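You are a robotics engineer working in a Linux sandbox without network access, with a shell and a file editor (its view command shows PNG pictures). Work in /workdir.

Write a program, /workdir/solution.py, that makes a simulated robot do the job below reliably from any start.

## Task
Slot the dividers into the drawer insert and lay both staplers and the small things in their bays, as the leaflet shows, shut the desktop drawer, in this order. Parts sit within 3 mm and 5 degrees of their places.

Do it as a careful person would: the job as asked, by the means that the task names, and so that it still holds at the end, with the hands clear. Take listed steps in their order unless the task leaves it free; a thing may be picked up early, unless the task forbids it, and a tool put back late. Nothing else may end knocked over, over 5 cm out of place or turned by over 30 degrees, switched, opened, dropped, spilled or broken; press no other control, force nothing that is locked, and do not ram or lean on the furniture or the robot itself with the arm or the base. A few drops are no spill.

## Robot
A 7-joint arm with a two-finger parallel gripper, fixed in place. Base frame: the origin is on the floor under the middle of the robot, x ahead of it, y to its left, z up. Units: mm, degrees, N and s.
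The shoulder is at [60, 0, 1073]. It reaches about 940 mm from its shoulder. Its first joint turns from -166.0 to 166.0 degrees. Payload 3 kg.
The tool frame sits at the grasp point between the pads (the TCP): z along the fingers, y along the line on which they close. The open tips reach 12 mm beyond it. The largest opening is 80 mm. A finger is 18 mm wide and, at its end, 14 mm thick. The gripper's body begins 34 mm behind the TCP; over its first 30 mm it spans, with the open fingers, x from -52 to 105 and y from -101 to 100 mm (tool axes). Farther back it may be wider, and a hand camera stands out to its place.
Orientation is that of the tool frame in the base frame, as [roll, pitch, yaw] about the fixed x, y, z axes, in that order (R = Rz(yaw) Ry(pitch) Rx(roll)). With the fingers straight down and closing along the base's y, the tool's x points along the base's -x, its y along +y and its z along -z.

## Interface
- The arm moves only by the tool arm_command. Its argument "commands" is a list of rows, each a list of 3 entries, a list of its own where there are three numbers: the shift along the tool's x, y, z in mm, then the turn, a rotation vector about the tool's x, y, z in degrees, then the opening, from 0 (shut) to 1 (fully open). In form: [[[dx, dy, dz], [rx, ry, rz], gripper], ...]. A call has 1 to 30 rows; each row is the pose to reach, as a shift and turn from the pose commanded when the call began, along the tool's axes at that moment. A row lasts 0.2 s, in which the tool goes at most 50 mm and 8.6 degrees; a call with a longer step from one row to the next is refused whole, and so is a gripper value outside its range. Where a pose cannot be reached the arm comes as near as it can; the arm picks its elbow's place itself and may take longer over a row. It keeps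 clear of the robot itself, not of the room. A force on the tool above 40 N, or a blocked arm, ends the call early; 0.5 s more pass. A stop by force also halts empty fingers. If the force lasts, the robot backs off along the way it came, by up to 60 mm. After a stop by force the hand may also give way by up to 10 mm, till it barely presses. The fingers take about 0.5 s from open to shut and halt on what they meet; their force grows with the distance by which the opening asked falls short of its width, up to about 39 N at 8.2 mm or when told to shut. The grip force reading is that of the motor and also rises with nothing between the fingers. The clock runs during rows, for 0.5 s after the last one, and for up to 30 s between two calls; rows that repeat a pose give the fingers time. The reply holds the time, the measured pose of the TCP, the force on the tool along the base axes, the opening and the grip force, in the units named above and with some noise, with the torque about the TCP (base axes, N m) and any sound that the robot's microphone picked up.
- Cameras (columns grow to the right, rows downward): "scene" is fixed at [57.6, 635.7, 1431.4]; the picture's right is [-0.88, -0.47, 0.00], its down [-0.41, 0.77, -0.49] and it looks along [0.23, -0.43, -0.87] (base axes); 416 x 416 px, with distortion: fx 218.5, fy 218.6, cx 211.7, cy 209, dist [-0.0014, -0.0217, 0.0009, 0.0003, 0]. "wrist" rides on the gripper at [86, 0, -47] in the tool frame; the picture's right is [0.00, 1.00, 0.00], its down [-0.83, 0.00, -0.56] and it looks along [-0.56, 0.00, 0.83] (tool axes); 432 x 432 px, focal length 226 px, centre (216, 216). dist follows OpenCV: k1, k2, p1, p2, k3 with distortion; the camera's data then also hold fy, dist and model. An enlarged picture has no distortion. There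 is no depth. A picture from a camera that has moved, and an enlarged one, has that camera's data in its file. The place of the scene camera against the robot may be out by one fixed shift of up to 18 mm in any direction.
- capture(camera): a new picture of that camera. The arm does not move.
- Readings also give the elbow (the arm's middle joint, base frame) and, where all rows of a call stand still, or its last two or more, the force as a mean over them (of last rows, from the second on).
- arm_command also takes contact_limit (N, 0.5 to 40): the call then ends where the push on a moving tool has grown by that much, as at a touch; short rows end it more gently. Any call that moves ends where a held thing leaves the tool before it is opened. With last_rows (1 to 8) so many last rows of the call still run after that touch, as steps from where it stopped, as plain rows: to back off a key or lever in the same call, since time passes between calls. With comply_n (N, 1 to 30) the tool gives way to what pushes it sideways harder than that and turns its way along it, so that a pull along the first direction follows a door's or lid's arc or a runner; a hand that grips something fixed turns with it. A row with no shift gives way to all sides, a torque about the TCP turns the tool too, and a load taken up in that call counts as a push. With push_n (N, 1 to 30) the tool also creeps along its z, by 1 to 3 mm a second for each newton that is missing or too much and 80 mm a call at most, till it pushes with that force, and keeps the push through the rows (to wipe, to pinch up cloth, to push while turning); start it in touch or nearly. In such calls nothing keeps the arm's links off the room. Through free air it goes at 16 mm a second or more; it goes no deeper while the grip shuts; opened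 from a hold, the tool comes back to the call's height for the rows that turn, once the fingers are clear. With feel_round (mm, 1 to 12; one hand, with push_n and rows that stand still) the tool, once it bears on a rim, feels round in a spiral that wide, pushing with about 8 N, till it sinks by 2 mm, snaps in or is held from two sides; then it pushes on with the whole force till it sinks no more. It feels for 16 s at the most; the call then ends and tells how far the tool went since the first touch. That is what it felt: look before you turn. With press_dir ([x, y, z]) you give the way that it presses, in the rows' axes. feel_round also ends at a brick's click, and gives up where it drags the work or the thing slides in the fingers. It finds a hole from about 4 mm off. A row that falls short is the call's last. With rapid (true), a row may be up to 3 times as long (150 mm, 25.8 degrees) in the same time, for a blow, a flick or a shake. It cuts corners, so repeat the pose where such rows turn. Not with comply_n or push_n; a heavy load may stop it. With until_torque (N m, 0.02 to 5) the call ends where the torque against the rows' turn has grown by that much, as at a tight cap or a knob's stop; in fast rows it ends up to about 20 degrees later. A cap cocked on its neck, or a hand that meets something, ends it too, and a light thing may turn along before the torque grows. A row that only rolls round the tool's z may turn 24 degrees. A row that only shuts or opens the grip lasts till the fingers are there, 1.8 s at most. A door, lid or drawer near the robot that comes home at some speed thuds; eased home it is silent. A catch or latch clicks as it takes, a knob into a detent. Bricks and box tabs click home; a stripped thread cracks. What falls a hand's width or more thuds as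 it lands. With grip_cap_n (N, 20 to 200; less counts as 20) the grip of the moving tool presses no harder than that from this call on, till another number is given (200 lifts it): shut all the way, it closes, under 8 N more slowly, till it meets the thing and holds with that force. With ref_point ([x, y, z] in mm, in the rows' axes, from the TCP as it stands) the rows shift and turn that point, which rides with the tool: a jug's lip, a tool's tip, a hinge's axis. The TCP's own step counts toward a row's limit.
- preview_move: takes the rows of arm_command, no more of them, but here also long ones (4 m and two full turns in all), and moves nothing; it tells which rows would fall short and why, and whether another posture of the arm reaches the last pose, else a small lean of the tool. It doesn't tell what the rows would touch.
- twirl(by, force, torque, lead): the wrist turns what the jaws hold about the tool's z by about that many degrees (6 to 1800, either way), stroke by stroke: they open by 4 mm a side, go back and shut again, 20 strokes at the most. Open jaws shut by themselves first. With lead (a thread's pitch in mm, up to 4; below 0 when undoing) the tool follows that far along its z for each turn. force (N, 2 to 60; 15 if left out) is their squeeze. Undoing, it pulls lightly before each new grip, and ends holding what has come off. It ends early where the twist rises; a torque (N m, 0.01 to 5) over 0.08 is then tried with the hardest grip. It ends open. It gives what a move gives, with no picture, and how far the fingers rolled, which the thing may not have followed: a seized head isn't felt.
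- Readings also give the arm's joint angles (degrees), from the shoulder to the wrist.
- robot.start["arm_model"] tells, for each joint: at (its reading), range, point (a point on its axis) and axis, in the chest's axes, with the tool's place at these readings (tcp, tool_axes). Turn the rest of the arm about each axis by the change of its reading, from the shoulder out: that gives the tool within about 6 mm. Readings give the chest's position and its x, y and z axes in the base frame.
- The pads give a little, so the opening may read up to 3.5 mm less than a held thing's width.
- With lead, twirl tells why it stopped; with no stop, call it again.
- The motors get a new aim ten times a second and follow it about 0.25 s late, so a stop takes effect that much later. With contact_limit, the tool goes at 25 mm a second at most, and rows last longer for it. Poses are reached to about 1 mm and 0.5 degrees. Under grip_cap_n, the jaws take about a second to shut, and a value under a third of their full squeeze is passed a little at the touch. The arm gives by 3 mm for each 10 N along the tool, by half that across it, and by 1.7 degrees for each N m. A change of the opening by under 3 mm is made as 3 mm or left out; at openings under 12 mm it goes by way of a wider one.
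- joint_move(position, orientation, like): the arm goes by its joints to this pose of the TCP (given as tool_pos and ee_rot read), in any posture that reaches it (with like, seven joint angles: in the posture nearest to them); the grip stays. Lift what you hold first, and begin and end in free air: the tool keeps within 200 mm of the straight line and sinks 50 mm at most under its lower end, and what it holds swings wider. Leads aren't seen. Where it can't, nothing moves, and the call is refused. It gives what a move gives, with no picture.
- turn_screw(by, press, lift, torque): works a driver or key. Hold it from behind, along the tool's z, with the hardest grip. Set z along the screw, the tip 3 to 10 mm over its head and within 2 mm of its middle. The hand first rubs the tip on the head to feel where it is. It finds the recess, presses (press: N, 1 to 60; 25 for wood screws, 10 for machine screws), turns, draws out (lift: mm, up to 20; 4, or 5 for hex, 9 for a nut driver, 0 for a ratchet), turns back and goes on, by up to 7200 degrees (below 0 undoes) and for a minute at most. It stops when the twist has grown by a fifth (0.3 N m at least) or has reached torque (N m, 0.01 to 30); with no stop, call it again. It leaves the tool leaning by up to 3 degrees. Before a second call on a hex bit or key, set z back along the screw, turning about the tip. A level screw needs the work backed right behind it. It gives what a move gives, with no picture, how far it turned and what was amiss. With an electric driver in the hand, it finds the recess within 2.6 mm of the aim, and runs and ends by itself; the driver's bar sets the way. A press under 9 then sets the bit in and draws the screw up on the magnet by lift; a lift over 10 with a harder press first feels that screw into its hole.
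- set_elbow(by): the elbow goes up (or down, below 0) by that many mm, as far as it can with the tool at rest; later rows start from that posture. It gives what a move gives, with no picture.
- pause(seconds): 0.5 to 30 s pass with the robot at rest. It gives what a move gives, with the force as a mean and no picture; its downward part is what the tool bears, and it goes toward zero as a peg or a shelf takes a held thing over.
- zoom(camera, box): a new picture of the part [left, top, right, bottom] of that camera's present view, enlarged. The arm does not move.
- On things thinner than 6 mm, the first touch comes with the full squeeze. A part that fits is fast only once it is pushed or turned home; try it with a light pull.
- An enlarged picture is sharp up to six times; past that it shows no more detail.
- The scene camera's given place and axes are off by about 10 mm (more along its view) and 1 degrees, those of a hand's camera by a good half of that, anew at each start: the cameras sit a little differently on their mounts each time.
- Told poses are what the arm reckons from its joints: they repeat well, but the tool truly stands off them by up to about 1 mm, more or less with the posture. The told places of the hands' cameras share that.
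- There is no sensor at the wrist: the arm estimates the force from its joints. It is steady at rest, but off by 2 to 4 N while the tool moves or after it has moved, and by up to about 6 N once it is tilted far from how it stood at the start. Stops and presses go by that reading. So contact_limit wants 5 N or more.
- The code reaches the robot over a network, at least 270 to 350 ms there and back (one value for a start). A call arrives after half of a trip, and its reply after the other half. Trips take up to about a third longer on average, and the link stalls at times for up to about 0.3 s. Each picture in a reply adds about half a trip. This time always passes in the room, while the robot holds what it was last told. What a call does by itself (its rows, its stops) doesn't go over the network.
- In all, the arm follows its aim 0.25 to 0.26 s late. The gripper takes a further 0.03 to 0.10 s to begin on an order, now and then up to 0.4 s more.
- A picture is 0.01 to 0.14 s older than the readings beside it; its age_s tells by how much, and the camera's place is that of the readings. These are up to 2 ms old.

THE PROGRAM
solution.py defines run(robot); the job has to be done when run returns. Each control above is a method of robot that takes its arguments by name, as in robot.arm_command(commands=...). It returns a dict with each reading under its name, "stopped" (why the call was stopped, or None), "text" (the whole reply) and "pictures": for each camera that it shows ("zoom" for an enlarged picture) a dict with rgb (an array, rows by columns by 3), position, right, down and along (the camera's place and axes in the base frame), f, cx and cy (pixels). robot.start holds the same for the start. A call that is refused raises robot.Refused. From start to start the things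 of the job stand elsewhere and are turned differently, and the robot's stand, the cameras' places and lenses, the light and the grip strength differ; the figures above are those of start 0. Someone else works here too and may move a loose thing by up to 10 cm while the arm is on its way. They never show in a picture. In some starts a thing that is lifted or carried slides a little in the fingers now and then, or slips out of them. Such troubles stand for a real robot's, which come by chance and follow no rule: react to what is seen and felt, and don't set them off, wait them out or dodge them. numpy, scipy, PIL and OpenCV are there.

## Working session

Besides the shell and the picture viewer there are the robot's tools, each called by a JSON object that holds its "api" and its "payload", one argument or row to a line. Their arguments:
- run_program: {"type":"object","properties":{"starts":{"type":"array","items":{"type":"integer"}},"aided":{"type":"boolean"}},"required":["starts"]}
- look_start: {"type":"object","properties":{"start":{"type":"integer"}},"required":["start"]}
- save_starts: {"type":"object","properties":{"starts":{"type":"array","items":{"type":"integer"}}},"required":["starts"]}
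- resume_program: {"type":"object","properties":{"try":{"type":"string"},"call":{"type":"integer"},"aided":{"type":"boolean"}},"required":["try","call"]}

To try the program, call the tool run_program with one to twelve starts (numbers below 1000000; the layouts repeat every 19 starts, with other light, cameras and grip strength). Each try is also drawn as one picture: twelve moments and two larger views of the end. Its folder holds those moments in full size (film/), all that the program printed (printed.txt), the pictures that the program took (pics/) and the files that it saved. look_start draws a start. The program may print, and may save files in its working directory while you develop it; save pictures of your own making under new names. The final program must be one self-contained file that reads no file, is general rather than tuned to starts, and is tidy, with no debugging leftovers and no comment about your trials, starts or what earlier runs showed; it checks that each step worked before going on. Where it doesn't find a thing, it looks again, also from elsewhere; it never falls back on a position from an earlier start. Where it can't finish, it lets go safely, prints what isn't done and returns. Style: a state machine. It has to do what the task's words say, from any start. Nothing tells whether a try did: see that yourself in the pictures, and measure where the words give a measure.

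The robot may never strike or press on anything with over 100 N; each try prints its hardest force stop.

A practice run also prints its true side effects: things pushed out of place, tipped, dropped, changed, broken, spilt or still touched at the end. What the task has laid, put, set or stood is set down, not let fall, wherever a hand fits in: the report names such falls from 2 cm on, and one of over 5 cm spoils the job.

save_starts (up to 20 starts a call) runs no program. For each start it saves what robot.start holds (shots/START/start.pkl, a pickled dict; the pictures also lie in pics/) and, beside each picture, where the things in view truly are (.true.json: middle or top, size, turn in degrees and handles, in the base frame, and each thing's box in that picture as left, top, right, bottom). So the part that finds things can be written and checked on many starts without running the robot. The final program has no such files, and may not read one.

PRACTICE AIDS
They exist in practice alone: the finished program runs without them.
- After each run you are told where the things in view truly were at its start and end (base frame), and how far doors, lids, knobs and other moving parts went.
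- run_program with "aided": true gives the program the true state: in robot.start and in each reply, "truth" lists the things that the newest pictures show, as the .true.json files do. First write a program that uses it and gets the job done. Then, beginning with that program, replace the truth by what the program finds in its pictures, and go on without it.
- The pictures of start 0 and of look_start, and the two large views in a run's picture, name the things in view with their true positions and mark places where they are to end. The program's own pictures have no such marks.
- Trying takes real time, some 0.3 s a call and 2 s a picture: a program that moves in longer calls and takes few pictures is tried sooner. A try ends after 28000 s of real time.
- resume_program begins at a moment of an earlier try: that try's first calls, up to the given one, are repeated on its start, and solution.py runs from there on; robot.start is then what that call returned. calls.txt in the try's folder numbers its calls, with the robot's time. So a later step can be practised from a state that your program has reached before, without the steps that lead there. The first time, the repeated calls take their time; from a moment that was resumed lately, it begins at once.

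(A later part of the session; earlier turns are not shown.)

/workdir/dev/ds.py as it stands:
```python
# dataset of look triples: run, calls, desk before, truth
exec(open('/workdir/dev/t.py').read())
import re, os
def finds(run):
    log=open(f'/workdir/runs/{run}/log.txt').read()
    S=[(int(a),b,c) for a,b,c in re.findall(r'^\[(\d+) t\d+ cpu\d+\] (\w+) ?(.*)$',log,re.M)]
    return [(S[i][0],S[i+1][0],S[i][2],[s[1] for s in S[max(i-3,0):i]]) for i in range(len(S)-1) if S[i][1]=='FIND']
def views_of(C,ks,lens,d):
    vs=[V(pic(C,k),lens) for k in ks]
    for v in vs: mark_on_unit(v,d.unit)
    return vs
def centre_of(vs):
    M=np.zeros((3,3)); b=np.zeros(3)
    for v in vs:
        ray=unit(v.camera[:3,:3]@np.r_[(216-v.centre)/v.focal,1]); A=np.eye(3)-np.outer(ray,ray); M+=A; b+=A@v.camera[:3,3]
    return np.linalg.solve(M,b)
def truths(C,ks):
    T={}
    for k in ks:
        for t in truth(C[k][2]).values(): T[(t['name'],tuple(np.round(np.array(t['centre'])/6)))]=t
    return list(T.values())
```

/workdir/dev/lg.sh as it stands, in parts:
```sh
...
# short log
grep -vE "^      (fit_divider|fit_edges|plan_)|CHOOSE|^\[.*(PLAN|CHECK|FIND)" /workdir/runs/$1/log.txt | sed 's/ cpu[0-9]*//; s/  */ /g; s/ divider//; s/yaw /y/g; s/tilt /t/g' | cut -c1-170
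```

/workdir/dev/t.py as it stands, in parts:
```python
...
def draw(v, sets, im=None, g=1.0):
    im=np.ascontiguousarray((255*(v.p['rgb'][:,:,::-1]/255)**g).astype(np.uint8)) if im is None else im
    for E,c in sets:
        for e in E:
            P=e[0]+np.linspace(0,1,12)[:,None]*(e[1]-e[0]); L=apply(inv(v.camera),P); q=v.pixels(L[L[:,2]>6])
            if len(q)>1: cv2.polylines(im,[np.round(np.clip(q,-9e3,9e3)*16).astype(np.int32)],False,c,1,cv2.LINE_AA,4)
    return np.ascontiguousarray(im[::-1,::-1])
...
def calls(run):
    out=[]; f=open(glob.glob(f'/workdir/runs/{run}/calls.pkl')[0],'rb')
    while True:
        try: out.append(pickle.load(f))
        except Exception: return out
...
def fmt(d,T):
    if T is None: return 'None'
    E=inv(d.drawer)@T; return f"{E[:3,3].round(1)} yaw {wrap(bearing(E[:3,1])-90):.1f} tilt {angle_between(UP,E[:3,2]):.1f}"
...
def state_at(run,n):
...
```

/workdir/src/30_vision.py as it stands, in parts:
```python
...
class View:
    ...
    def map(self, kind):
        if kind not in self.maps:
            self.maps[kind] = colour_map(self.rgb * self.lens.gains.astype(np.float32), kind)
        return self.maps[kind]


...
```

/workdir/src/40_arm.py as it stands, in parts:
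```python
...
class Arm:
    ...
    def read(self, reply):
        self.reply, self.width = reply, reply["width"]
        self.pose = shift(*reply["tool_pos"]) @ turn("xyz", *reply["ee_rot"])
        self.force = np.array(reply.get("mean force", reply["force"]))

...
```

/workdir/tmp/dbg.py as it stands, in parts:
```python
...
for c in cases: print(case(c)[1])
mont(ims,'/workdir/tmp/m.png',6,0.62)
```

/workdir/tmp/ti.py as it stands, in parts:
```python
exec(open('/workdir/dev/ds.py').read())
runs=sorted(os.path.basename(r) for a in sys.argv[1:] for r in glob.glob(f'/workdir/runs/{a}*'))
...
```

{"api": "run_program", "payload": {
  "starts": [36,37,38,39,40,41,42,43,44,45,46,47],
  "aided": true
}}

```text
start 36: the program ran to its end; ended at 909 s after 434 calls; force stops 0; side effects: none; picture: runs/024_start36/film.png
truly, at the start (base frame, mm): plain divider middle [246.0, 697.0, 766.0], turned -32.0 degrees; plain divider middle [307.0, 659.0, 766.0], turned -32.0 degrees; notched divider middle [338.0, 641.0, 766.0], turned -32.0 degrees; short divider middle [277.0, 680.0, 766.0], turned -32.0 degrees; red stapler middle [665.0, 318.0, 773.0], turned 135.0 degrees; blue stapler middle [736.0, 299.0, 773.0], turned -34.0 degrees; yellow staple refill middle [714.0, 108.0, 759.0], turned 47.0 degrees; green staple remover middle [771.0, 191.0, 765.0], turned -39.0 degrees; orange tape roll middle [836.0, 275.0, 757.0], turned -45.0 degrees; desktop drawer middle [464.0, 450.0, 777.0], slid to 200.0 (shut 0.0, open 200.0); divider rack middle [292.0, 669.0, 750.0], turned -32.0 degrees
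truly, at the end (base frame, mm): plain divider middle [591.0, 677.0, 781.0], turned -45.0 degrees; plain divider middle [640.0, 628.0, 781.0], turned -45.0 degrees; notched divider middle [691.0, 578.0, 781.0], turned 135.0 degrees; short divider middle [692.0, 576.0, 781.0], turned -134.0 degrees; red stapler middle [565.0, 702.0, 788.0], turned 136.0 degrees; blue stapler middle [616.0, 653.0, 788.0], turned 135.0 degrees; yellow staple refill middle [634.0, 569.0, 774.0], turned -44.0 degrees; green staple remover middle [700.0, 637.0, 780.0], turned -44.0 degrees; orange tape roll middle [685.0, 517.0, 772.0], turned -45.0 degrees; desktop drawer middle [605.0, 591.0, 777.0], slid to -0.0 (shut 0.0, open 200.0); desktop drawer unit middle [647.0, 633.0, 792.0], turned -45.0 degrees; drawer insert middle [642.0, 627.0, 776.0], turned -45.0 degrees; divider rack middle [294.0, 668.0, 750.0], turned -31.0 degrees; stationery board middle [721.0, 262.0, 744.0], turned -45.0 degrees; drawer leaflet middle [820.0, 810.0, 873.0], turned -45.0 degrees
truly, parts that move: desktop drawer slides from 0 (shut) to 200 (open) mm: 200 at the start, -0 to 200 on the way, -0 at the end

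start 37: the program ran to its end; ended at 1086 s after 512 calls; force stops 0; side effects: none; picture: runs/024_start37/film.png
truly, at the start (base frame, mm): plain divider middle [163.0, 617.0, 766.0], turned -51.0 degrees; plain divider middle [208.0, 561.0, 766.0], turned -51.0 degrees; notched divider middle [231.0, 532.0, 766.0], turned -51.0 degrees; short divider middle [187.0, 590.0, 766.0], turned -51.0 degrees; red stapler middle [594.0, 247.0, 773.0], turned 135.0 degrees; blue stapler middle [567.0, 112.0, 773.0], turned -64.0 degrees; yellow staple refill middle [680.0, 209.0, 759.0], turned 46.0 degrees; green staple remover middle [742.0, 59.0, 757.0], turned 146.0 degrees; orange tape roll middle [765.0, 204.0, 757.0], turned -45.0 degrees; desktop drawer middle [393.0, 379.0, 777.0], slid to 200.0 (shut 0.0, open 200.0); divider rack middle [197.0, 575.0, 750.0], turned -51.0 degrees
truly, at the end (base frame, mm): plain divider middle [571.0, 557.0, 781.0], turned -45.0 degrees; notched divider middle [621.0, 506.0, 781.0], turned -45.0 degrees; short divider middle [623.0, 505.0, 781.0], turned -135.0 degrees; blue stapler middle [547.0, 581.0, 788.0], turned 135.0 degrees; yellow staple refill middle [563.0, 497.0, 774.0], turned -45.0 degrees; green staple remover middle [631.0, 565.0, 780.0], turned -45.0 degrees; desktop drawer middle [534.0, 520.0, 777.0], slid to -0.0 (shut 0.0, open 200.0); desktop drawer unit middle [576.0, 562.0, 792.0], turned -45.0 degrees; drawer insert middle [572.0, 556.0, 776.0], turned -45.0 degrees; divider rack middle [197.0, 575.0, 750.0], turned -51.0 degrees; stationery board middle [651.0, 191.0, 744.0], turned -45.0 degrees; drawer leaflet middle [767.0, 720.0, 873.0], turned -46.0 degrees
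truly, parts that move: desktop drawer slides from 0 (shut) to 200 (open) mm: 200 at the start, -0 to 200 on the way, -0 at the end

start 38: the program ran to its end; ended at 887 s after 411 calls; force stops 0; side effects: none; picture: runs/024_start38/film.png
truly, at the start (base frame, mm): plain divider middle [140.0, 727.0, 766.0], turned -59.0 degrees; plain divider middle [177.0, 666.0, 766.0], turned -59.0 degrees; notched divider middle [196.0, 635.0, 766.0], turned -59.0 degrees; short divider middle [160.0, 697.0, 766.0], turned -59.0 degrees; red stapler middle [559.0, 354.0, 773.0], turned 135.0 degrees; blue stapler middle [573.0, 269.0, 773.0], turned -48.0 degrees; yellow staple refill middle [642.0, 149.0, 758.0], turned 61.0 degrees; green staple remover middle [729.0, 222.0, 762.0], turned 41.0 degrees; orange tape roll middle [730.0, 310.0, 757.0], turned -45.0 degrees; desktop drawer middle [358.0, 485.0, 777.0], slid to 200.0 (shut 0.0, open 200.0)
truly, at the end (base frame, mm): plain divider middle [534.0, 664.0, 781.0], turned -45.0 degrees; notched divider middle [584.0, 613.0, 781.0], turned 135.0 degrees; short divider middle [585.0, 612.0, 781.0], turned -135.0 degrees; blue stapler middle [509.0, 689.0, 788.0], turned 135.0 degrees; yellow staple refill middle [526.0, 605.0, 774.0], turned -45.0 degrees; green staple remover middle [592.0, 672.0, 780.0], turned -45.0 degrees; orange tape roll middle [577.0, 553.0, 772.0], turned -45.0 degrees; desktop drawer middle [499.0, 626.0, 777.0], slid to -0.0 (shut 0.0, open 200.0); desktop drawer unit middle [541.0, 668.0, 792.0], turned -45.0 degrees; drawer insert middle [534.0, 663.0, 776.0], turned -45.0 degrees; divider rack middle [168.0, 681.0, 750.0], turned -59.0 degrees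; stationery board middle [615.0, 297.0, 744.0], turned -45.0 degrees; drawer leaflet middle [686.0, 867.0, 873.0], turned -41.0 degrees
truly, parts that move: desktop drawer slides from 0 (shut) to 200 (open) mm: 200 at the start, -0 to 200 on the way, -0 at the end

start 39: the program ran to its end; ended at 1463 s after 688 calls; force stops 0; side effects: none; picture: runs/024_start39/film.png
truly, at the start (base frame, mm): plain divider middle [76.0, 671.0, 766.0], turned -41.0 degrees; plain divider middle [130.0, 623.0, 766.0], turned -41.0 degrees; notched divider middle [157.0, 599.0, 766.0], turned -41.0 degrees; short divider middle [104.0, 648.0, 766.0], turned -41.0 degrees; red stapler middle [523.0, 318.0, 773.0], turned 135.0 degrees; blue stapler middle [574.0, 267.0, 773.0], turned 135.0 degrees; yellow staple refill middle [556.0, 122.0, 759.0], turned 83.0 degrees; green staple remover middle [633.0, 213.0, 765.0], turned -45.0 degrees; orange tape roll middle [682.0, 142.0, 749.0], turned 109.0 degrees; desktop drawer middle [322.0, 450.0, 777.0], slid to 200.0 (shut 0.0, open 200.0); stationery board middle [580.0, 262.0, 744.0], turned -45.0 degrees
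truly, at the end (base frame, mm): plain divider middle [449.0, 677.0, 781.0], turned -44.0 degrees; plain divider middle [499.0, 628.0, 781.0], turned -44.0 degrees; notched divider middle [551.0, 577.0, 781.0], turned 136.0 degrees; short divider middle [552.0, 576.0, 781.0], turned -134.0 degrees; red stapler middle [422.0, 701.0, 788.0], turned 136.0 degrees; blue stapler middle [474.0, 652.0, 788.0], turned 136.0 degrees; yellow staple refill middle [492.0, 569.0, 774.0], turned -45.0 degrees; green staple remover middle [559.0, 636.0, 780.0], turned -44.0 degrees; desktop drawer middle [464.0, 591.0, 777.0], slid to -0.0 (shut 0.0, open 200.0); desktop drawer unit middle [505.0, 633.0, 792.0], turned -45.0 degrees; drawer insert middle [501.0, 627.0, 776.0], turned -44.0 degrees; divider rack middle [118.0, 634.0, 750.0], turned -41.0 degrees; stationery board middle [580.0, 262.0, 744.0], turned -45.0 degrees; drawer leaflet middle [708.0, 791.0, 873.0], turned -44.0 degrees
truly, parts that move: desktop drawer slides from 0 (shut) to 200 (open) mm: 200 at the start, -0 to 200 on the way, -0 at the end

start 40: the program ran to its end; ended at 864 s after 411 calls; force stops 0; side effects: none; picture: runs/024_start40/film.png
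truly, at the start (base frame, mm): plain divider middle [597.0, 323.0, 766.0], turned -90.0 degrees; plain divider middle [596.0, 251.0, 766.0], turned -90.0 degrees; notched divider middle [596.0, 215.0, 766.0], turned -90.0 degrees; short divider middle [598.0, 287.0, 766.0], turned -90.0 degrees; red stapler middle [645.0, -245.0, 773.0], turned 90.0 degrees; blue stapler middle [645.0, -317.0, 773.0], turned 90.0 degrees; yellow staple refill middle [573.0, -418.0, 759.0], turned 21.0 degrees; green staple remover middle [670.0, -390.0, 765.0], turned 32.0 degrees; orange tape roll middle [700.0, -483.0, 749.0], turned -114.0 degrees; desktop drawer middle [596.0, -10.0, 777.0], slid to 200.0 (shut 0.0, open 200.0); divider rack middle [596.0, 269.0, 750.0], turned -90.0 degrees
truly, at the end (base frame, mm): plain divider middle [846.0, 62.0, 781.0], turned 90.0 degrees; plain divider middle [847.0, -8.0, 781.0], turned 90.0 degrees; notched divider middle [847.0, -79.0, 781.0], turned 90.0 degrees; short divider middle [847.0, -81.0, 781.0], turned -180.0 degrees; red stapler middle [844.0, 99.0, 788.0], turned 90.0 degrees; blue stapler middle [846.0, 28.0, 788.0], turned 90.0 degrees; yellow staple refill middle [798.0, -44.0, 774.0], turned -90.0 degrees; green staple remover middle [894.0, -43.0, 780.0], turned -90.0 degrees; orange tape roll middle [799.0, -117.0, 772.0], turned 12.0 degrees; desktop drawer middle [796.0, -10.0, 777.0], slid to -0.0 (shut 0.0, open 200.0); desktop drawer unit middle [855.0, -10.0, 792.0], turned -90.0 degrees; drawer insert middle [846.0, -9.0, 776.0], turned -90.0 degrees; divider rack middle [596.0, 269.0, 750.0], turned -90.0 degrees; stationery board middle [645.0, -326.0, 744.0], turned -90.0 degrees; drawer leaflet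 middle [1103.0, 16.0, 873.0], turned -88.0 degrees
truly, parts that move: desktop drawer slides from 0 (shut) to 200 (open) mm: 200 at the start, -0 to 200 on the way, -0 at the end

start 41: the program ran to its end; ended at 812 s after 389 calls; force stops 0; side effects: none; picture: runs/024_start41/film.png
truly, at the start (base frame, mm): plain divider middle [225.0, 606.0, 766.0], turned -52.0 degrees; plain divider middle [270.0, 549.0, 766.0], turned -52.0 degrees; notched divider middle [292.0, 521.0, 766.0], turned -52.0 degrees; short divider middle [248.0, 578.0, 766.0], turned -52.0 degrees; red stapler middle [665.0, 247.0, 773.0], turned 135.0 degrees; blue stapler middle [716.0, 197.0, 773.0], turned 135.0 degrees; yellow staple refill middle [717.0, 93.0, 759.0], turned -150.0 degrees; green staple remover middle [802.0, 112.0, 765.0], turned -67.0 degrees; orange tape roll middle [836.0, 204.0, 757.0], turned -45.0 degrees; desktop drawer middle [464.0, 379.0, 777.0], slid to 200.0 (shut 0.0, open 200.0); stationery board middle [721.0, 191.0, 744.0], turned -45.0 degrees; drawer insert middle [500.0, 415.0, 776.0], turned -45.0 degrees
truly, at the end (base frame, mm): plain divider middle [590.0, 607.0, 781.0], turned -45.0 degrees; plain divider middle [640.0, 557.0, 781.0], turned -45.0 degrees; notched divider middle [690.0, 507.0, 781.0], turned -45.0 degrees; short divider middle [692.0, 506.0, 781.0], turned -135.0 degrees; red stapler middle [563.0, 632.0, 788.0], turned 135.0 degrees; blue stapler middle [615.0, 582.0, 788.0], turned 135.0 degrees; yellow staple refill middle [631.0, 498.0, 774.0], turned -45.0 degrees; green staple remover middle [699.0, 566.0, 780.0], turned -45.0 degrees; orange tape roll middle [683.0, 446.0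, 772.0], turned 16.0 degrees; desktop drawer middle [605.0, 520.0, 777.0], slid to -0.0 (shut 0.0, open 200.0); desktop drawer unit middle [647.0, 562.0, 792.0], turned -45.0 degrees; drawer insert middle [641.0, 556.0, 776.0], turned -45.0 degrees; divider rack middle [258.0, 564.0, 750.0], turned -52.0 degrees; stationery board middle [721.0, 191.0, 744.0], turned -45.0 degrees; drawer leaflet middle [856.0, 692.0, 873.0], turned -46.0 degrees
truly, parts that move: desktop drawer slides from 0 (shut) to 200 (open) mm: 200 at the start, -0 to 200 on the way, -0 at the end

start 42: the program ran to its end; ended at 941 s after 439 calls; force stops 0; side effects: none; picture: runs/024_start42/film.png
truly, at the start (base frame, mm): plain divider middle [180.0, 770.0, 766.0], turned -40.0 degrees; plain divider middle [235.0, 723.0, 766.0], turned -40.0 degrees; notched divider middle [263.0, 700.0, 766.0], turned -40.0 degrees; short divider middle [209.0, 748.0, 766.0], turned -40.0 degrees; red stapler middle [559.0, 354.0, 773.0], turned 135.0 degrees; blue stapler middle [610.0, 303.0, 773.0], turned 135.0 degrees; yellow staple refill middle [771.0, 310.0, 759.0], turned -106.0 degrees; green staple remover middle [665.0, 274.0, 765.0], turned 141.0 degrees; orange tape roll middle [733.0, 226.0, 754.0], turned -138.0 degrees; desktop drawer middle [358.0, 485.0, 777.0], slid to 200.0 (shut 0.0, open 200.0); drawer insert middle [394.0, 521.0, 776.0], turned -45.0 degrees; stationery board middle [615.0, 297.0, 744.0], turned -45.0 degrees
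truly, at the end (base frame, mm): plain divider middle [533.0, 664.0, 781.0], turned -45.0 degrees; notched divider middle [583.0, 613.0, 781.0], turned -45.0 degrees; short divider middle [584.0, 612.0, 781.0], turned -135.0 degrees; blue stapler middle [508.0, 689.0, 788.0], turned 135.0 degrees; yellow staple refill middle [524.0, 606.0, 774.0], turned -45.0 degrees; green staple remover middle [592.0, 672.0, 780.0], turned -46.0 degrees; orange tape roll middle [575.0, 552.0, 772.0], turned -11.0 degrees; desktop drawer middle [499.0, 626.0, 777.0], slid to -0.0 (shut 0.0, open 200.0); desktop drawer unit middle [541.0, 668.0, 792.0], turned -45.0 degrees; drawer insert middle [534.0, 663.0, 776.0], turned -45.0 degrees; divider rack middle [222.0, 735.0, 750.0], turned -40.0 degrees; stationery board middle [615.0, 297.0, 744.0], turned -45.0 degrees; drawer leaflet middle [767.0, 792.0, 873.0], turned -47.0 degrees
truly, parts that move: desktop drawer slides from 0 (shut) to 200 (open) mm: 200 at the start, -0 to 200 on the way, -0 at the end

start 43: the program ran to its end; ended at 921 s after 433 calls; force stops 0; side effects: none; picture: runs/024_start43/film.png
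truly, at the start (base frame, mm): plain divider middle [110.0, 689.0, 766.0], turned -50.0 degrees; plain divider middle [156.0, 634.0, 766.0], turned -50.0 degrees; notched divider middle [179.0, 607.0, 766.0], turned -50.0 degrees; short divider middle [134.0, 663.0, 766.0], turned -50.0 degrees; red stapler middle [523.0, 318.0, 773.0], turned 135.0 degrees; blue stapler middle [574.0, 267.0, 773.0], turned 135.0 degrees; yellow staple refill middle [599.0, 107.0, 757.0], turned 114.0 degrees; green staple remover middle [693.0, 179.0, 762.0], turned -5.0 degrees; orange tape roll middle [694.0, 274.0, 757.0], turned -45.0 degrees; desktop drawer middle [322.0, 450.0, 777.0], slid to 200.0 (shut 0.0, open 200.0); drawer insert middle [359.0, 486.0, 776.0], turned -45.0 degrees; divider rack middle [145.0, 648.0, 750.0], turned -50.0 degrees
truly, at the end (base frame, mm): plain divider middle [448.0, 680.0, 781.0], turned 135.0 degrees; plain divider middle [498.0, 631.0, 781.0], turned 135.0 degrees; notched divider middle [548.0, 579.0, 781.0], turned 135.0 degrees; short divider middle [549.0, 578.0, 781.0], turned -135.0 degrees; blue stapler middle [472.0, 655.0, 788.0], turned 135.0 degrees; yellow staple refill middle [489.0, 571.0, 774.0], turned -45.0 degrees; green staple remover middle [556.0, 639.0, 780.0], turned -45.0 degrees; orange tape roll middle [541.0, 519.0, 772.0], turned -48.0 degrees; desktop drawer middle [464.0, 591.0, 777.0], slid to -0.0 (shut 0.0, open 200.0); desktop drawer unit middle [506.0, 633.0, 792.0], turned -45.0 degrees; drawer insert middle [499.0, 629.0, 776.0], turned -45.0 degrees; divider rack middle [144.0, 648.0, 750.0], turned -50.0 degrees; stationery board middle [580.0, 262.0, 744.0], turned -45.0 degrees; drawer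 leaflet middle [664.0, 815.0, 873.0], turned -42.0 degrees
truly, parts that move: desktop drawer slides from 0 (shut) to 200 (open) mm: 200 at the start, -0 to 200 on the way, -0 at the end

start 44: the program ran to its end; ended at 1972 s after 905 calls; force stops 0; side effects: none; picture: runs/024_start44/film.png
truly, at the start (base frame, mm): plain divider middle [303.0, 680.0, 766.0], turned -50.0 degrees; plain divider middle [349.0, 624.0, 766.0], turned -50.0 degrees; notched divider middle [372.0, 597.0, 766.0], turned -50.0 degrees; short divider middle [327.0, 653.0, 766.0], turned -50.0 degrees; red stapler middle [700.0, 283.0, 773.0], turned 135.0 degrees; blue stapler middle [751.0, 232.0, 773.0], turned 135.0 degrees; yellow staple refill middle [745.0, 89.0, 759.0], turned 93.0 degrees; green staple remover middle [841.0, 135.0, 764.0], turned -104.0 degrees; orange tape roll middle [877.0, 209.0, 757.0], turned -64.0 degrees; desktop drawer middle [499.0, 414.0, 777.0], slid to 200.0 (shut 0.0, open 200.0); drawer insert middle [535.0, 450.0, 776.0], turned -45.0 degrees; divider rack middle [338.0, 638.0, 750.0], turned -50.0 degrees; desktop drawer unit middle [682.0, 598.0, 792.0], turned -45.0 degrees
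truly, at the end (base frame, mm): plain divider middle [626.0, 640.0, 781.0], turned -45.0 degrees; plain divider middle [676.0, 591.0, 781.0], turned 135.0 degrees; notched divider middle [726.0, 540.0, 781.0], turned 135.0 degrees; short divider middle [727.0, 539.0, 781.0], turned -135.0 degrees; red stapler middle [600.0, 667.0, 788.0], turned 135.0 degrees; blue stapler middle [651.0, 616.0, 788.0], turned 135.0 degrees; yellow staple refill middle [667.0, 531.0, 774.0], turned -45.0 degrees; green staple remover middle [734.0, 598.0, 780.0], turned -45.0 degrees; orange tape roll middle [719.0, 479.0, 772.0], turned 86.0 degrees; desktop drawer middle [640.0, 556.0, 777.0], slid to -0.0 (shut 0.0, open 200.0); desktop drawer unit middle [682.0, 598.0, 792.0], turned -45.0 degrees; drawer insert middle [677.0, 589.0, 776.0], turned -45.0 degrees; divider rack middle [338.0, 638.0, 750.0], turned -50.0 degrees; stationery board middle [757.0, 226.0, 744.0], turned -45.0 degrees; drawer leaflet middle [881.0, 745.0, 873.0], turned -44.0 degrees
truly, parts that move: desktop drawer slides from 0 (shut) to 200 (open) mm: 200 at the start, -0 to 200 on the way, -0 at the end

start 45: the program ran to its end; ended at 1028 s after 502 calls; force stops 0; side effects: none; picture: runs/024_start45/film.png
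truly, at the start (base frame, mm): plain divider middle [154.0, 524.0, 766.0], turned -46.0 degrees; plain divider middle [204.0, 473.0, 766.0], turned -46.0 degrees; notched divider middle [229.0, 447.0, 766.0], turned -46.0 degrees; short divider middle [180.0, 500.0, 766.0], turned -46.0 degrees; red stapler middle [594.0, 177.0, 773.0], turned 135.0 degrees; blue stapler middle [694.0, 238.0, 773.0], turned -132.0 degrees; yellow staple refill middle [629.0, -39.0, 758.0], turned 27.0 degrees; green staple remover middle [746.0, 31.0, 762.0], turned -66.0 degrees; orange tape roll middle [803.0, 97.0, 755.0], turned -88.0 degrees; desktop drawer middle [393.0, 308.0, 777.0], slid to 200.0 (shut 0.0, open 200.0); divider rack middle [191.0, 486.0, 750.0], turned -46.0 degrees; drawer insert middle [429.0, 344.0, 776.0], turned -45.0 degrees; desktop drawer unit middle [576.0, 491.0, 792.0], turned -45.0 degrees
truly, at the end (base frame, mm): plain divider middle [379.0, 394.0, 781.0], turned 135.0 degrees; plain divider middle [429.0, 344.0, 781.0], turned -45.0 degrees; notched divider middle [480.0, 293.0, 781.0], turned -45.0 degrees; short divider middle [481.0, 293.0, 781.0], turned -135.0 degrees; red stapler middle [354.0, 420.0, 788.0], turned 135.0 degrees; blue stapler middle [404.0, 369.0, 788.0], turned 135.0 degrees; yellow staple refill middle [629.0, -39.0, 758.0], turned 27.0 degrees; green staple remover middle [503.0, 341.0, 780.0], turned -45.0 degrees; orange tape roll middle [471.0, 233.0, 772.0], turned 3.0 degrees; desktop drawer middle [393.0, 308.0, 777.0], slid to 200.0 (shut 0.0, open 200.0); drawer insert middle [430.0, 343.0, 776.0], turned -45.0 degrees; desktop drawer unit middle [576.0, 491.0, 792.0], turned -45.0 degrees; stationery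 board middle [651.0, 120.0, 744.0], turned -45.0 degrees; divider rack middle [191.0, 486.0, 750.0], turned -46.0 degrees; drawer leaflet middle [756.0, 669.0, 873.0], turned -46.0 degrees
truly, parts that move: desktop drawer slides from 0 (shut) to 200 (open) mm: 200 at the start, 200 to 200 on the way, 200 at the end

start 46: the program ran to its end; ended at 1564 s after 726 calls; force stops 0; side effects: none; picture: runs/024_start46/film.png
truly, at the start (base frame, mm): plain divider middle [245.0, 701.0, 766.0], turned -33.0 degrees; plain divider middle [305.0, 661.0, 766.0], turned -33.0 degrees; notched divider middle [335.0, 642.0, 766.0], turned -33.0 degrees; short divider middle [276.0, 682.0, 766.0], turned -33.0 degrees; red stapler middle [665.0, 318.0, 773.0], turned 135.0 degrees; blue stapler middle [716.0, 267.0, 773.0], turned 135.0 degrees; yellow staple refill middle [663.0, 149.0, 759.0], turned 80.0 degrees; green staple remover middle [860.0, 181.0, 757.0], turned -6.0 degrees; orange tape roll middle [836.0, 275.0, 757.0], turned -45.0 degrees; desktop drawer middle [464.0, 450.0, 777.0], slid to 200.0 (shut 0.0, open 200.0); drawer insert middle [500.0, 486.0, 776.0], turned -45.0 degrees; stationery board middle [721.0, 262.0, 744.0], turned -45.0 degrees
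truly, at the end (base frame, mm): plain divider middle [451.0, 536.0, 781.0], turned -45.0 degrees; plain divider middle [501.0, 487.0, 781.0], turned -45.0 degrees; notched divider middle [551.0, 435.0, 786.0], turned -45.0 degrees; short divider middle [553.0, 434.0, 785.0], turned -135.0 degrees; red stapler middle [426.0, 562.0, 788.0], turned 135.0 degrees; blue stapler middle [476.0, 511.0, 788.0], turned 135.0 degrees; yellow staple refill middle [663.0, 149.0, 759.0], turned 80.0 degrees; green staple remover middle [573.0, 483.0, 780.0], turned -45.0 degrees; orange tape roll middle [543.0, 375.0, 772.0], turned 95.0 degrees; desktop drawer middle [464.0, 450.0, 777.0], slid to 199.9 (shut 0.0, open 200.0); drawer insert middle [502.0, 485.0, 776.0], turned -45.0 degrees; desktop drawer unit middle [647.0, 633.0, 792.0], turned -45.0 degrees; stationery board middle [721.0, 262.0, 744.0], turned -45.0 degrees; divider rack middle [290.0, 671.0, 750.0], turned -34.0 degrees; drawer leaflet middle [823.0, 804.0, 873.0], turned -45.0 degrees
truly, parts that move: desktop drawer slides from 0 (shut) to 200 (open) mm: 200 at the start, 199.9 to 200 on the way, 199.9 at the end

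start 47: the program ran to its end; ended at 1262 s after 579 calls; force stops 0; side effects: none; picture: runs/024_start47/film.png
truly, at the start (base frame, mm): plain divider middle [192.0, 700.0, 766.0], turned -47.0 degrees; plain divider middle [241.0, 647.0, 766.0], turned -47.0 degrees; notched divider middle [265.0, 620.0, 766.0], turned -47.0 degrees; short divider middle [217.0, 674.0, 766.0], turned -47.0 degrees; red stapler middle [559.0, 283.0, 773.0], turned 135.0 degrees; blue stapler middle [610.0, 232.0, 773.0], turned 135.0 degrees; yellow staple refill middle [616.0, 54.0, 757.0], turned -30.0 degrees; green staple remover middle [736.0, 130.0, 757.0], turned 149.0 degrees; orange tape roll middle [730.0, 239.0, 757.0], turned -45.0 degrees; desktop drawer middle [358.0, 414.0, 777.0], slid to 200.0 (shut 0.0, open 200.0); divider rack middle [228.0, 660.0, 750.0], turned -47.0 degrees
truly, at the end (base frame, mm): plain divider middle [535.0, 593.0, 781.0], turned -45.0 degrees; notched divider middle [585.0, 542.0, 781.0], turned -45.0 degrees; short divider middle [586.0, 541.0, 781.0], turned -135.0 degrees; blue stapler middle [510.0, 618.0, 788.0], turned 135.0 degrees; yellow staple refill middle [526.0, 533.0, 774.0], turned -45.0 degrees; green staple remover middle [594.0, 601.0, 780.0], turned -45.0 degrees; orange tape roll middle [578.0, 482.0, 772.0], turned 38.0 degrees; desktop drawer middle [499.0, 556.0, 777.0], slid to -0.0 (shut 0.0, open 200.0); desktop drawer unit middle [541.0, 598.0, 792.0], turned -45.0 degrees; drawer insert middle [536.0, 592.0, 776.0], turned -45.0 degrees; divider rack middle [228.0, 660.0, 750.0], turned -47.0 degrees; stationery board middle [615.0, 226.0, 744.0], turned -45.0 degrees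; drawer leaflet middle [713.0, 786.0, 873.0], turned -44.0 degrees
truly, parts that move: desktop drawer slides from 0 (shut) to 200 (open) mm: 200 at the start, -0 to 200 on the way, -0 at the end
```

```bash
cd /workdir && python3 dev/ev.py 024; cat dev/ev.py | head -40
```

```text
024_start36 t909 OK 0.7 0.7 0.1 0.1 0.6 0.6 1.0 1.8 1.1 | takes 11 nudges 0 thuds 0
      SQUARE (first plain divider): it left the fingers
      TAKE (orange tape roll): the fingers closed to 0.0 mm instead of 48 mm
024_start37 t1086 OK 0.4 1.5 1.1 1.1 0.6 1.2 1.7 2.5 1.7 | takes 10 nudges 0 thuds 1
024_start38 t887 OK 0.8 0.7 0.7 0.6 0.7 1.5 0.9 0.8 0.9 | takes 10 nudges 0 thuds 0
      TAKE (yellow staple refill): it no longer lies where it was seen
024_start39 t1463 OK 0.8 0.7 0.5 0.5 0.7 1.0 1.3 0.9 0.5 | takes 15 nudges 0 thuds 0
      SLOT (second plain divider): the divider's end does not show where it should
      SLOT (notched divider): the divider's end does not show where it should
      TAKE (notched divider): it left the fingers
      SLOT (notched divider): the divider's end does not show where it should
024_start40 t864 OK 1.8 1.4 0.5 0.7 1.4 0.6 0.6 1.4 1.0 | takes 9 nudges 1 thuds 0
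024_start41 t812 OK 0.3 0.6 1.0 1.0 1.2 0.9 1.1 0.7 0.7 | takes 9 nudges 0 thuds 0
024_start42 t940 OK 0.7 0.7 1.0 0.1 1.2 0.7 1.8 0.9 1.0 | takes 10 nudges 1 thuds 1
      TAKE (green staple remover): the fingers closed to 0.0 mm instead of 28 mm
024_start43 t921 OK 0.2 0.6 1.4 0.5 0.7 1.1 1.8 1.8 1.4 | takes 11 nudges 0 thuds 1
      TAKE (orange tape roll): it left the fingers
      LAY (green staple remover): it left the fingers
024_start44 t1971 OK 1.0 1.5 0.6 0.6 1.0 0.6 1.6 0.9 0.6 | takes 11 nudges 0 thuds 0
      SLOT (first plain divider): the divider's end does not show where it should
      SLOT (second plain divider): the divider's end does not show where it should
      SLOT (notched divider): the divider's end does not show where it should
      The second plain divider is nowhere in sight.
024_start45 t1028 FAIL 0.3 0.6 0.7 0.9 0.7 0.6 1.2 19.1 386.1 | takes 11 nudges 4 thuds 0
      TAKE (short divider): it left the fingers
      LAY (blue stapler): it left the fingers
      The yellow staple refill leaves no room for the fingers.
      Not done: the yellow staple refill is not in its place; the drawer is not shut.
024_start46 t1564 FAIL 0.2 0.7 5.0 4.1 0.7 0.6 1.3 17.6 326.9 | takes 15 nudges 1 thuds 0
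      SLOT (first plain divider): the divider's end does not show where it should
      SQUARE (first plain divider): it left the fingers
      SLOT (first plain divider): the divider's end does not show where it should
      SLOT (first plain divider): the divider did not go down its slots
      SLOT (second plain divider): the divider's end does not show where it should
      SLOT (notched divider): the divider's end does not show where it should
      LAY (orange tape roll): it left the fingers
      The yellow staple refill leaves no room for the fingers.
      Not done: the yellow staple refill is not in its place; the drawer is not shut.
024_start47 t1261 OK 0.6 0.7 0.8 0.9 1.0 0.6 0.6 1.2 0.4 | takes 12 nudges 1 thuds 1
      SQUARE (short divider): it left the fingers
      TAKE (yellow staple refill): the fingers closed to 0.0 mm instead of 36 mm
      LAY (yellow staple refill): it left the fingers
exec(open('/workdir/dev/t.py').read())
import re
for pat in sys.argv[1:]:
  for path in sorted(glob.glob(f'/workdir/runs/{pat}*'),key=lambda p:int(p.split('start')[-1].split('_')[0])):
    r=path.split('/')[-1]; C=calls(r); log=open(path+'/log.txt').read()
    reps=[c[2] for c in C if c[2].get('pictures') and 'truth' in c[2]]
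    out=[]
    if reps:
        rep=max(reps[-5:],key=lambda r:len(truth(r))); T=truth(rep); t=T.get('drawer insert')
        lens,d=state_at(r,10**6)
        if t:
            I=shift(*t['centre'][:2])@pose(d.insert[:3,:3])
            for p in make_parts():
                c=[x for x in T.values() if p.name.endswith(x['name'])]
                if not c: out.append('?'); continue
                e=min((apply(inv(I),x['centre'])-p.place[:3,3] for x in c),key=norm); out.append('%.1f'%norm(e))
    tr=[l for l in log.split('\n') if re.match(r'[A-Z]+ \(|The|Not done|Traceback',l)]
    print(r,'t%.0f'%[c[2]['clock'] for c in C if 'clock' in c[2]][-1],'OK' if 'All parts' in log else 'FAIL',' '.join(out),'| takes',log.count('] TAKE'),'nudges',log.count('] NUDGE'),'thuds',log.count('thud'))
    last=None
    for l in tr:
        if l!=last: print('     ',l[:110])
        last=l
```

```bash
cd /workdir && for r in 45 46; do echo == $r; awk '/FIND orange/{f=1} f' runs/024_start$r/log.txt | grep -vE "fit_edges|CHOOSE|   insert|CHECK" | sed 's/ cpu[0-9]*//; s/  */ /g' | cut -c1-170; done
```

```text
== 45
[335 t671] FIND orange tape roll
 fit_thing orange tape roll support 0.78 share 0.75 free tilt 13 level ratio 0.763 (0.1s)
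 seen [439.2 90.8 755.5] yaw 0.0 tilt 14.0 | TRUE [439.1 90.6 755. ] yaw -42.9 tilt 15 [737.0, 773.0] misfit [361.3 14. ]
[341 t684] PLAN orange tape roll
 plan_fitting ok (7.3s)
 carry final True tcp in part [-0. -0. 11.7] depth 10.0 open 64.0 w 48.0 lean 14 -> 8 spin 148 -> -145 drop 18
[341 t684] TAKE orange tape roll
 hold [-0.1 -0.2 11.3] w 46.2 F [-0.2 0.2 -1.2]
[348 t709] LAY orange tape roll
 let go at [106.9 -47.6 791. ] F [-0.2 -0. 0.6] w 46.2
[359 t736] FIND orange tape roll
 fit_thing orange tape roll support 0.83 share 0.78 free tilt 2 level ratio 0.984 (0.1s)
 seen [105.4 -49.1 772.5] yaw 0.0 tilt 0.0 | TRUE [105.6 -48.6 772. ] yaw 48.1 tilt 0 [763.0, 782.0] misfit [1.1 0. ]
[365 t750] FIND green staple remover
 fit_thing green staple remover support 0.94 share 0.95 free tilt 13 level ratio 0.928 (0.0s)
 seen [445.1 2.8 762.8] yaw -20.2 tilt 13.5 | TRUE [445.6 3.6 762. ] yaw -20.9 tilt 13 [740.0, 785.0] misfit [414.9 24.8]
[371 t762] PLAN green staple remover
 plan_fitting ok (0.0s)
 carry final True tcp in part [-0. -1.8 10.5] depth 10.0 open 44.0 w 28.0 lean 13 -> 10 spin -19 -> -35 drop 0
[371 t762] TAKE green staple remover
 hold [-0. -1.7 10.8] w 27.2 F [ 1.1 1. -0.8]
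[378 t777] LAY green staple remover
 let go at [ 34.2 47.7 781. ] F [0.3 0.2 3.9] w 27.2
[388 t797] FIND green staple remover
 fit_thing green staple remover support 0.74 share 0.94 free tilt 1 level ratio 0.982 (0.0s)
 seen [ 33. 46.7 780.5] yaw 0.5 tilt 0.0 | TRUE [ 33.3 47.4 780. ] yaw 0.1 tilt 0 [763.0, 798.0] misfit [0.3 0.4]
[394 t811] FIND yellow staple refill
 fit_thing yellow staple refill support 0.56 share 0.64 free tilt 18 level ratio 0.587 (0.0s)
 fit_thing yellow staple refill support 0.17 share 0.91 free tilt 97 level ratio 0.985 (0.0s)
 seen [ 33.8 51.6 781. ] yaw -176.0 tilt 90.0 | TRUE [ 412.6 -128.7 758. ] yaw 72.1 tilt 16 [740.0, 776.0] misfit [100.5 177.2]
[416 t853] PLAN yellow staple refill
 plan_fitting none (0.4s)
 plan_drag none (0.0s)
 plan_parking none (0.7s)
 plan_shift ok (0.5s)
 stroke True [ 34.8 48.9 814.7] yaw 154.0 tilt 165.9 -> [205.5 44.8 814.7] yaw 154.0 tilt 165.9 18
[416 t853] NUDGE yellow staple refill
[430 t879] FIND yellow staple refill
 fit_thing yellow staple refill support 0.29 share 0.86 free tilt 114 level ratio 0.945 (0.0s)
 seen [ 49.2 50.2 788. ] yaw 178.3 tilt 115.4 | TRUE [ 412.6 -128.7 758. ] yaw 72.1 tilt 16 [740.0, 776.0] misfit [100.1 176.6]
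[436 t892] PLAN yellow staple refill
 plan_drag none (0.0s)
 plan_fitting none (0.3s)
 plan_parking none (0.6s)
 plan_shift ok (0.2s)
 stroke True [ 49.2 50.2 820.1] yaw 118.3 tilt 180.0 -> [ 48.8 34.2 820.1] yaw 118.3 tilt 180.0 1
[436 t892] NUDGE yellow staple refill
[447 t914] FIND yellow staple refill
 fit_thing yellow staple refill support 0.33 share 0.89 free tilt 113 level ratio 0.936 (0.0s)
 seen [ 50. 52.4 786.7] yaw 177.7 tilt 112.8 | TRUE [ 412.6 -128.7 758. ] yaw 72.1 tilt 16 [740.0, 776.0] misfit [101.9 175.2]
[453 t928] PLAN yellow staple refill
 plan_drag none (0.0s)
 plan_fitting none (0.3s)
 plan_parking none (0.6s)
 plan_shift ok (0.2s)
 stroke True [ 50. 52.4 818.4] yaw 117.7 tilt 180.0 -> [ 49.3 36.4 818.4] yaw 117.7 tilt 180.0 1
[453 t928] NUDGE yellow staple refill
[464 t949] FIND yellow staple refill
 fit_thing yellow staple refill support 0.39 share 0.89 free tilt 112 level ratio 0.942 (0.0s)
 seen [ 49.9 53.2 785.8] yaw -1.2 tilt 113.0 | TRUE [ 412.6 -128.7 758. ] yaw 72.1 tilt 16 [740.0, 776.0] misfit [102.7 113.1]
[470 t963] PLAN yellow staple refill
 plan_fitting none (0.3s)
 plan_drag none (0.0s)
 plan_parking none (0.6s)
 plan_shift ok (0.2s)
 stroke True [ 49.9 53.2 817.5] yaw 118.8 tilt 180.0 -> [ 49.2 21.2 817.5] yaw 118.8 tilt 180.0 2
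[470 t963] NUDGE yellow staple refill
[482 t986] FIND yellow staple refill
 fit_thing yellow staple refill support 0.39 share 0.88 free tilt 100 level ratio 0.940 (0.0s)
 seen [ 55.7 54.8 781. ] yaw 5.0 tilt 90.0 | TRUE [ 412.6 -128.7 758. ] yaw 72.1 tilt 16 [740.0, 776.0] misfit [105.1 90.1]
[488 t1000] PLAN yellow staple refill
 plan_drag none (0.0s)
 plan_fitting none (0.4s)
 plan_parking none (0.7s)
 plan_shift none (0.1s)
The yellow staple refill leaves no room for the fingers.
[488 t1000] FIND yellow staple refill
 fit_thing yellow staple refill support 0.42 share 0.88 free tilt 115 level ratio 0.953 (0.1s)
 seen [ 51.4 51.9 787.2] yaw 179.3 tilt 114.5 | TRUE [ 412.6 -128.7 758. ] yaw 72.1 tilt 16 [740.0, 776.0] misfit [102.1 179.3]
[494 t1011] PLAN yellow staple refill
 plan_drag none (0.0s)
 plan_fitting none (0.4s)
 plan_parking none (0.7s)
 plan_shift none (0.1s)
The yellow staple refill leaves no room for the fingers.
[494 t1011] FIND yellow staple refill
 fit_thing yellow staple refill support 0.46 share 0.88 free tilt 113 level ratio 0.937 (0.0s)
 seen [ 51.7 53.8 786.4] yaw -0.4 tilt 113.0 | TRUE [ 412.6 -128.7 758. ] yaw 72.1 tilt 16 [740.0, 776.0] misfit [103.9 113. ]
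[500 t1022] PLAN yellow staple refill
 plan_fitting none (0.4s)
 plan_drag none (0.0s)
 plan_parking none (0.7s)
 plan_shift none (0.1s)
The yellow staple refill leaves no room for the fingers.
[500 t1022] LEAVE yellow staple refill
Not done: the yellow staple refill is not in its place; the drawer is not shut.
== 46
[599 t1278] FIND orange tape roll
 fit_thing orange tape roll support 1.00 share 0.95 free tilt 0 level ratio 0.999 (0.1s)
 seen [386.6 89. 757.5] yaw 0.1 tilt 0.0 | TRUE [385.9 90. 757. ] yaw 0.1 tilt 0 [748.0, 767.0] misfit [309. 0.]
[605 t1292] PLAN orange tape roll
 plan_fitting ok (5.4s)
 carry final True tcp in part [-1. -1.8 11.7] depth 10.0 open 64.0 w 48.0 lean 10 -> 16 spin -45 -> 87 drop 21
[605 t1292] TAKE orange tape roll
 hold [-0.8 -1.5 12. ] w 45.3 F [ 2. -0.6 -2.5]
[612 t1312] LAY orange tape roll
 >> 613 stopped in row 4: the held thing left the tool; the commanded pose is now the measured one
LAY (orange tape roll): it left the fingers
[613 t1314] RECOVER orange tape roll
[617 t1320] FIND orange tape roll
 fit_thing orange tape roll support 1.00 share 0.95 free tilt 1 level ratio 0.998 (0.1s)
 seen [385.2 89.5 757.5] yaw 0.0 tilt 0.0 | TRUE [384.5 89.9 757. ] yaw -4.9 tilt 0 [748.0, 767.0] misfit [308.1 0. ]
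[623 t1335] PLAN orange tape roll
 plan_drag none (0.0s)
 plan_fitting ok (5.5s)
 carry final True tcp in part [-1. -1.8 11.7] depth 10.0 open 64.0 w 48.0 lean 10 -> 16 spin -45 -> 87 drop 21
[623 t1335] TAKE orange tape roll
 hold [-0.8 -1.3 12. ] w 43.5 F [-0.4 -1. -2.9]
[630 t1356] LAY orange tape roll
 let go at [107.5 -47.4 790.2] F [0.2 0.3 1.5] w 43.5
[641 t1382] FIND orange tape roll
 fit_thing orange tape roll support 0.84 share 0.75 free tilt 1 level ratio 0.991 (0.1s)
 seen [108.2 -47.6 772.5] yaw 0.0 tilt 0.0 | TRUE [108.3 -47.2 772. ] yaw 140.1 tilt 0 [763.0, 782.0] misfit [1.6 0. ]
[647 t1396] FIND green staple remover
 fit_thing green staple remover support 0.94 share 0.95 free tilt 1 level ratio 0.999 (0.0s)
 seen [469.8 40. 757.5] yaw 38.6 tilt 0.0 | TRUE [469.4 40.7 757. ] yaw 39.1 tilt 0 [740.0, 775.0] misfit [434.6 38.6]
[653 t1409] PLAN green staple remover
 plan_fitting ok (0.1s)
 carry final True tcp in part [-0. -6.8 8.9] depth 10.0 open 45.8 w 28.0 lean 11 -> 5 spin 31 -> -40 drop 0
[653 t1409] TAKE green staple remover
 hold [-0. -7. 9.4] w 28.2 F [ 0.6 -1. -1.2]
[660 t1426] LAY green staple remover
 let go at [ 34.2 48.3 782. ] F [-1.4 -1.2 6.2] w 27.9
[670 t1448] FIND green staple remover
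 fit_thing green staple remover support 0.77 share 0.94 free tilt 4 level ratio 0.983 (0.0s)
 seen [ 34.9 49.3 780.5] yaw 1.5 tilt 0.0 | TRUE [ 34.5 50.2 780. ] yaw 1.1 tilt 0 [763.0, 798.0] misfit [1.3 1.5]
[676 t1463] FIND yellow staple refill
 fit_thing yellow staple refill support 0.18 share 0.93 free tilt 100 level ratio 0.957 (0.0s)
 seen [ 36.7 54.6 781. ] yaw 179.8 tilt 90.0 | TRUE [ 353.2 -121.6 759. ] yaw 125.1 tilt 0 [748.0, 770.0] misfit [101.2 179.9]
[692 t1495] PLAN yellow staple refill
 plan_fitting none (0.3s)
 plan_drag none (0.0s)
 plan_parking none (0.6s)
 plan_shift ok (0.4s)
 stroke True [ 37.5 51.8 814.7] yaw 149.8 tilt 165.9 -> [137.4 35.5 814.7] yaw 149.8 tilt 165.9 11
[692 t1495] NUDGE yellow staple refill
[706 t1522] FIND yellow staple refill
 fit_thing yellow staple refill support 0.34 share 0.89 free tilt 115 level ratio 0.940 (0.0s)
 seen [ 52.4 55. 781. ] yaw 170.3 tilt 90.0 | TRUE [ 353.2 -121.6 759. ] yaw 125.1 tilt 0 [748.0, 770.0] misfit [103.2 173.2]
[712 t1536] PLAN yellow staple refill
 plan_drag none (0.0s)
 plan_fitting none (0.3s)
 plan_parking none (0.6s)
 plan_shift none (0.1s)
The yellow staple refill leaves no room for the fingers.
[712 t1536] FIND yellow staple refill
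 fit_thing yellow staple refill support 0.35 share 0.89 free tilt 113 level ratio 0.944 (0.0s)
 seen [ 52.4 54.9 781. ] yaw 171.3 tilt 90.0 | TRUE [ 353.2 -121.6 759. ] yaw 125.1 tilt 0 [748.0, 770.0] misfit [103.2 173.8]
[718 t1547] PLAN yellow staple refill
 plan_drag none (0.0s)
 plan_fitting none (0.3s)
 plan_parking none (0.6s)
 plan_shift none (0.1s)
The yellow staple refill leaves no room for the fingers.
[718 t1547] FIND yellow staple refill
 fit_thing yellow staple refill support 0.27 share 0.89 free tilt 115 level ratio 0.919 (0.0s)
 seen [ 51.3 54.7 781. ] yaw -3.3 tilt 90.0 | TRUE [ 353.2 -121.6 759. ] yaw 125.1 tilt 0 [748.0, 770.0] misfit [102.8 90. ]
[724 t1558] PLAN yellow staple refill
 plan_fitting none (0.3s)
 plan_drag none (0.0s)
 plan_parking none (0.6s)
 plan_shift none (0.1s)
The yellow staple refill leaves no room for the fingers.
[724 t1558] LEAVE yellow staple refill
Not done: the yellow staple refill is not in its place; the drawer is not shut.
```

```bash
cd /workdir && grep -n -E "FIND|CHOOSE" -A3 runs/024_start46/log.txt | grep -B3 -A3 "refill" | head -30 | cut -c1-150; cat > tmp/q.py <<'E'
exec(open('/workdir/dev/ds.py').read())
R=[]
for run,a,b in (('024_start45',394,400),('024_start46',676,682)):
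    C=calls(run); lens,d=state_at(run,a); ks=[k for k in range(a+1,b+1) if C[k][0] in('zoom','capture')]
    vs=views_of(C,ks[:3],lens,d); print(lens.gains, fmt(d,d.parts[8].pose))
    R.append(np.hstack([draw(v,[]) for v in vs]+[np.repeat((255*vs[1].map('yellow')[::-1,::-1,None]).astype(np.uint8),3,2)]))
cv2.imwrite('tmp/m.png',np.vstack(R))
E
python3 tmp/q.py
```

```text
803-      fit_divider short divider support 1.00 n 407 (0.1s)
804-   seen [ 73.8   1.  781. ] yaw -90.2 tilt 0.2 | TRUE [ 73.5   1.5 781. ] yaw -89.9 tilt 0 [763.0, 799.0] misfit [0.3 0.3]
805:[507 t1087 cpu38] CHOOSE short divider
806-      fit_thing yellow staple refill support 0.43 share 0.78 free tilt 92 level ratio 0.990 (0.0s)
807-      fit_thing green staple remover support 0.94 share 0.95 free tilt 2 level ratio 0.997 (0.0s)
808-      fit_thing orange tape roll support 1.00 share 0.94 free tilt 1 level ratio 0.999 (0.1s)
--
--
996-      fit_thing green staple remover support 0.77 share 0.94 free tilt 4 level ratio 0.983 (0.0s)
997-   seen [ 34.9  49.3 780.5] yaw 1.5 tilt 0.0 | TRUE [ 34.5  50.2 780. ] yaw 1.1 tilt 0 [763.0, 798.0] misfit [1.3 1.5]
998:[676 t1463 cpu68] CHOOSE green staple remover
999:[676 t1463 cpu68] FIND yellow staple refill
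1000-      fit_thing yellow staple refill support 0.18 share 0.93 free tilt 100 level ratio 0.957 (0.0s)
1001-   seen [ 36.7  54.6 781. ] yaw 179.8 tilt 90.0 | TRUE [ 353.2 -121.6  759. ] yaw 125.1 tilt 0 [748.0, 770.0] misfit [101.2 179.9]
1002-[692 t1495 cpu69] PLAN yellow staple refill
--
1033:[706 t1522 cpu72] FIND yellow staple refill
1034-      fit_thing yellow staple refill support 0.34 share 0.89 free tilt 115 level ratio 0.940 (0.0s)
1035-   seen [ 52.4  55.  781. ] yaw 170.3 tilt 90.0 | TRUE [ 353.2 -121.6  759. ] yaw 125.1 tilt 0 [748.0, 770.0] misfit [103.2 173.2]
1036-[712 t1536 cpu72] PLAN yellow staple refill
--
1042:[712 t1536 cpu73] CHOOSE yellow staple refill
1043:[712 t1536 cpu73] FIND yellow staple refill
1044-      fit_thing yellow staple refill support 0.35 share 0.89 free tilt 113 level ratio 0.944 (0.0s)
1045-   seen [ 52.4  54.9 781. ] yaw 171.3 tilt 90.0 | TRUE [ 353.2 -121.6  759. ] yaw 125.1 tilt 0 [748.0, 770.0] misfit [103.2 173.8]
1046-[718 t1547 cpu74] PLAN yellow staple refill
--
1052:[718 t1547 cpu75] CHOOSE yellow staple refill
1053:[718 t1547 cpu75] FIND yellow staple refill
1054-      fit_thing yellow staple refill support 0.27 share 0.89 free tilt 115 level ratio 0.919 (0.0s)
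[0.99 0.95 0.95] [446.2   8.1 758. ] yaw 161.6 tilt 90.0
[1.02 0.98 0.95] [471.3  34.6 758. ] yaw 38.7 tilt 90.0
```

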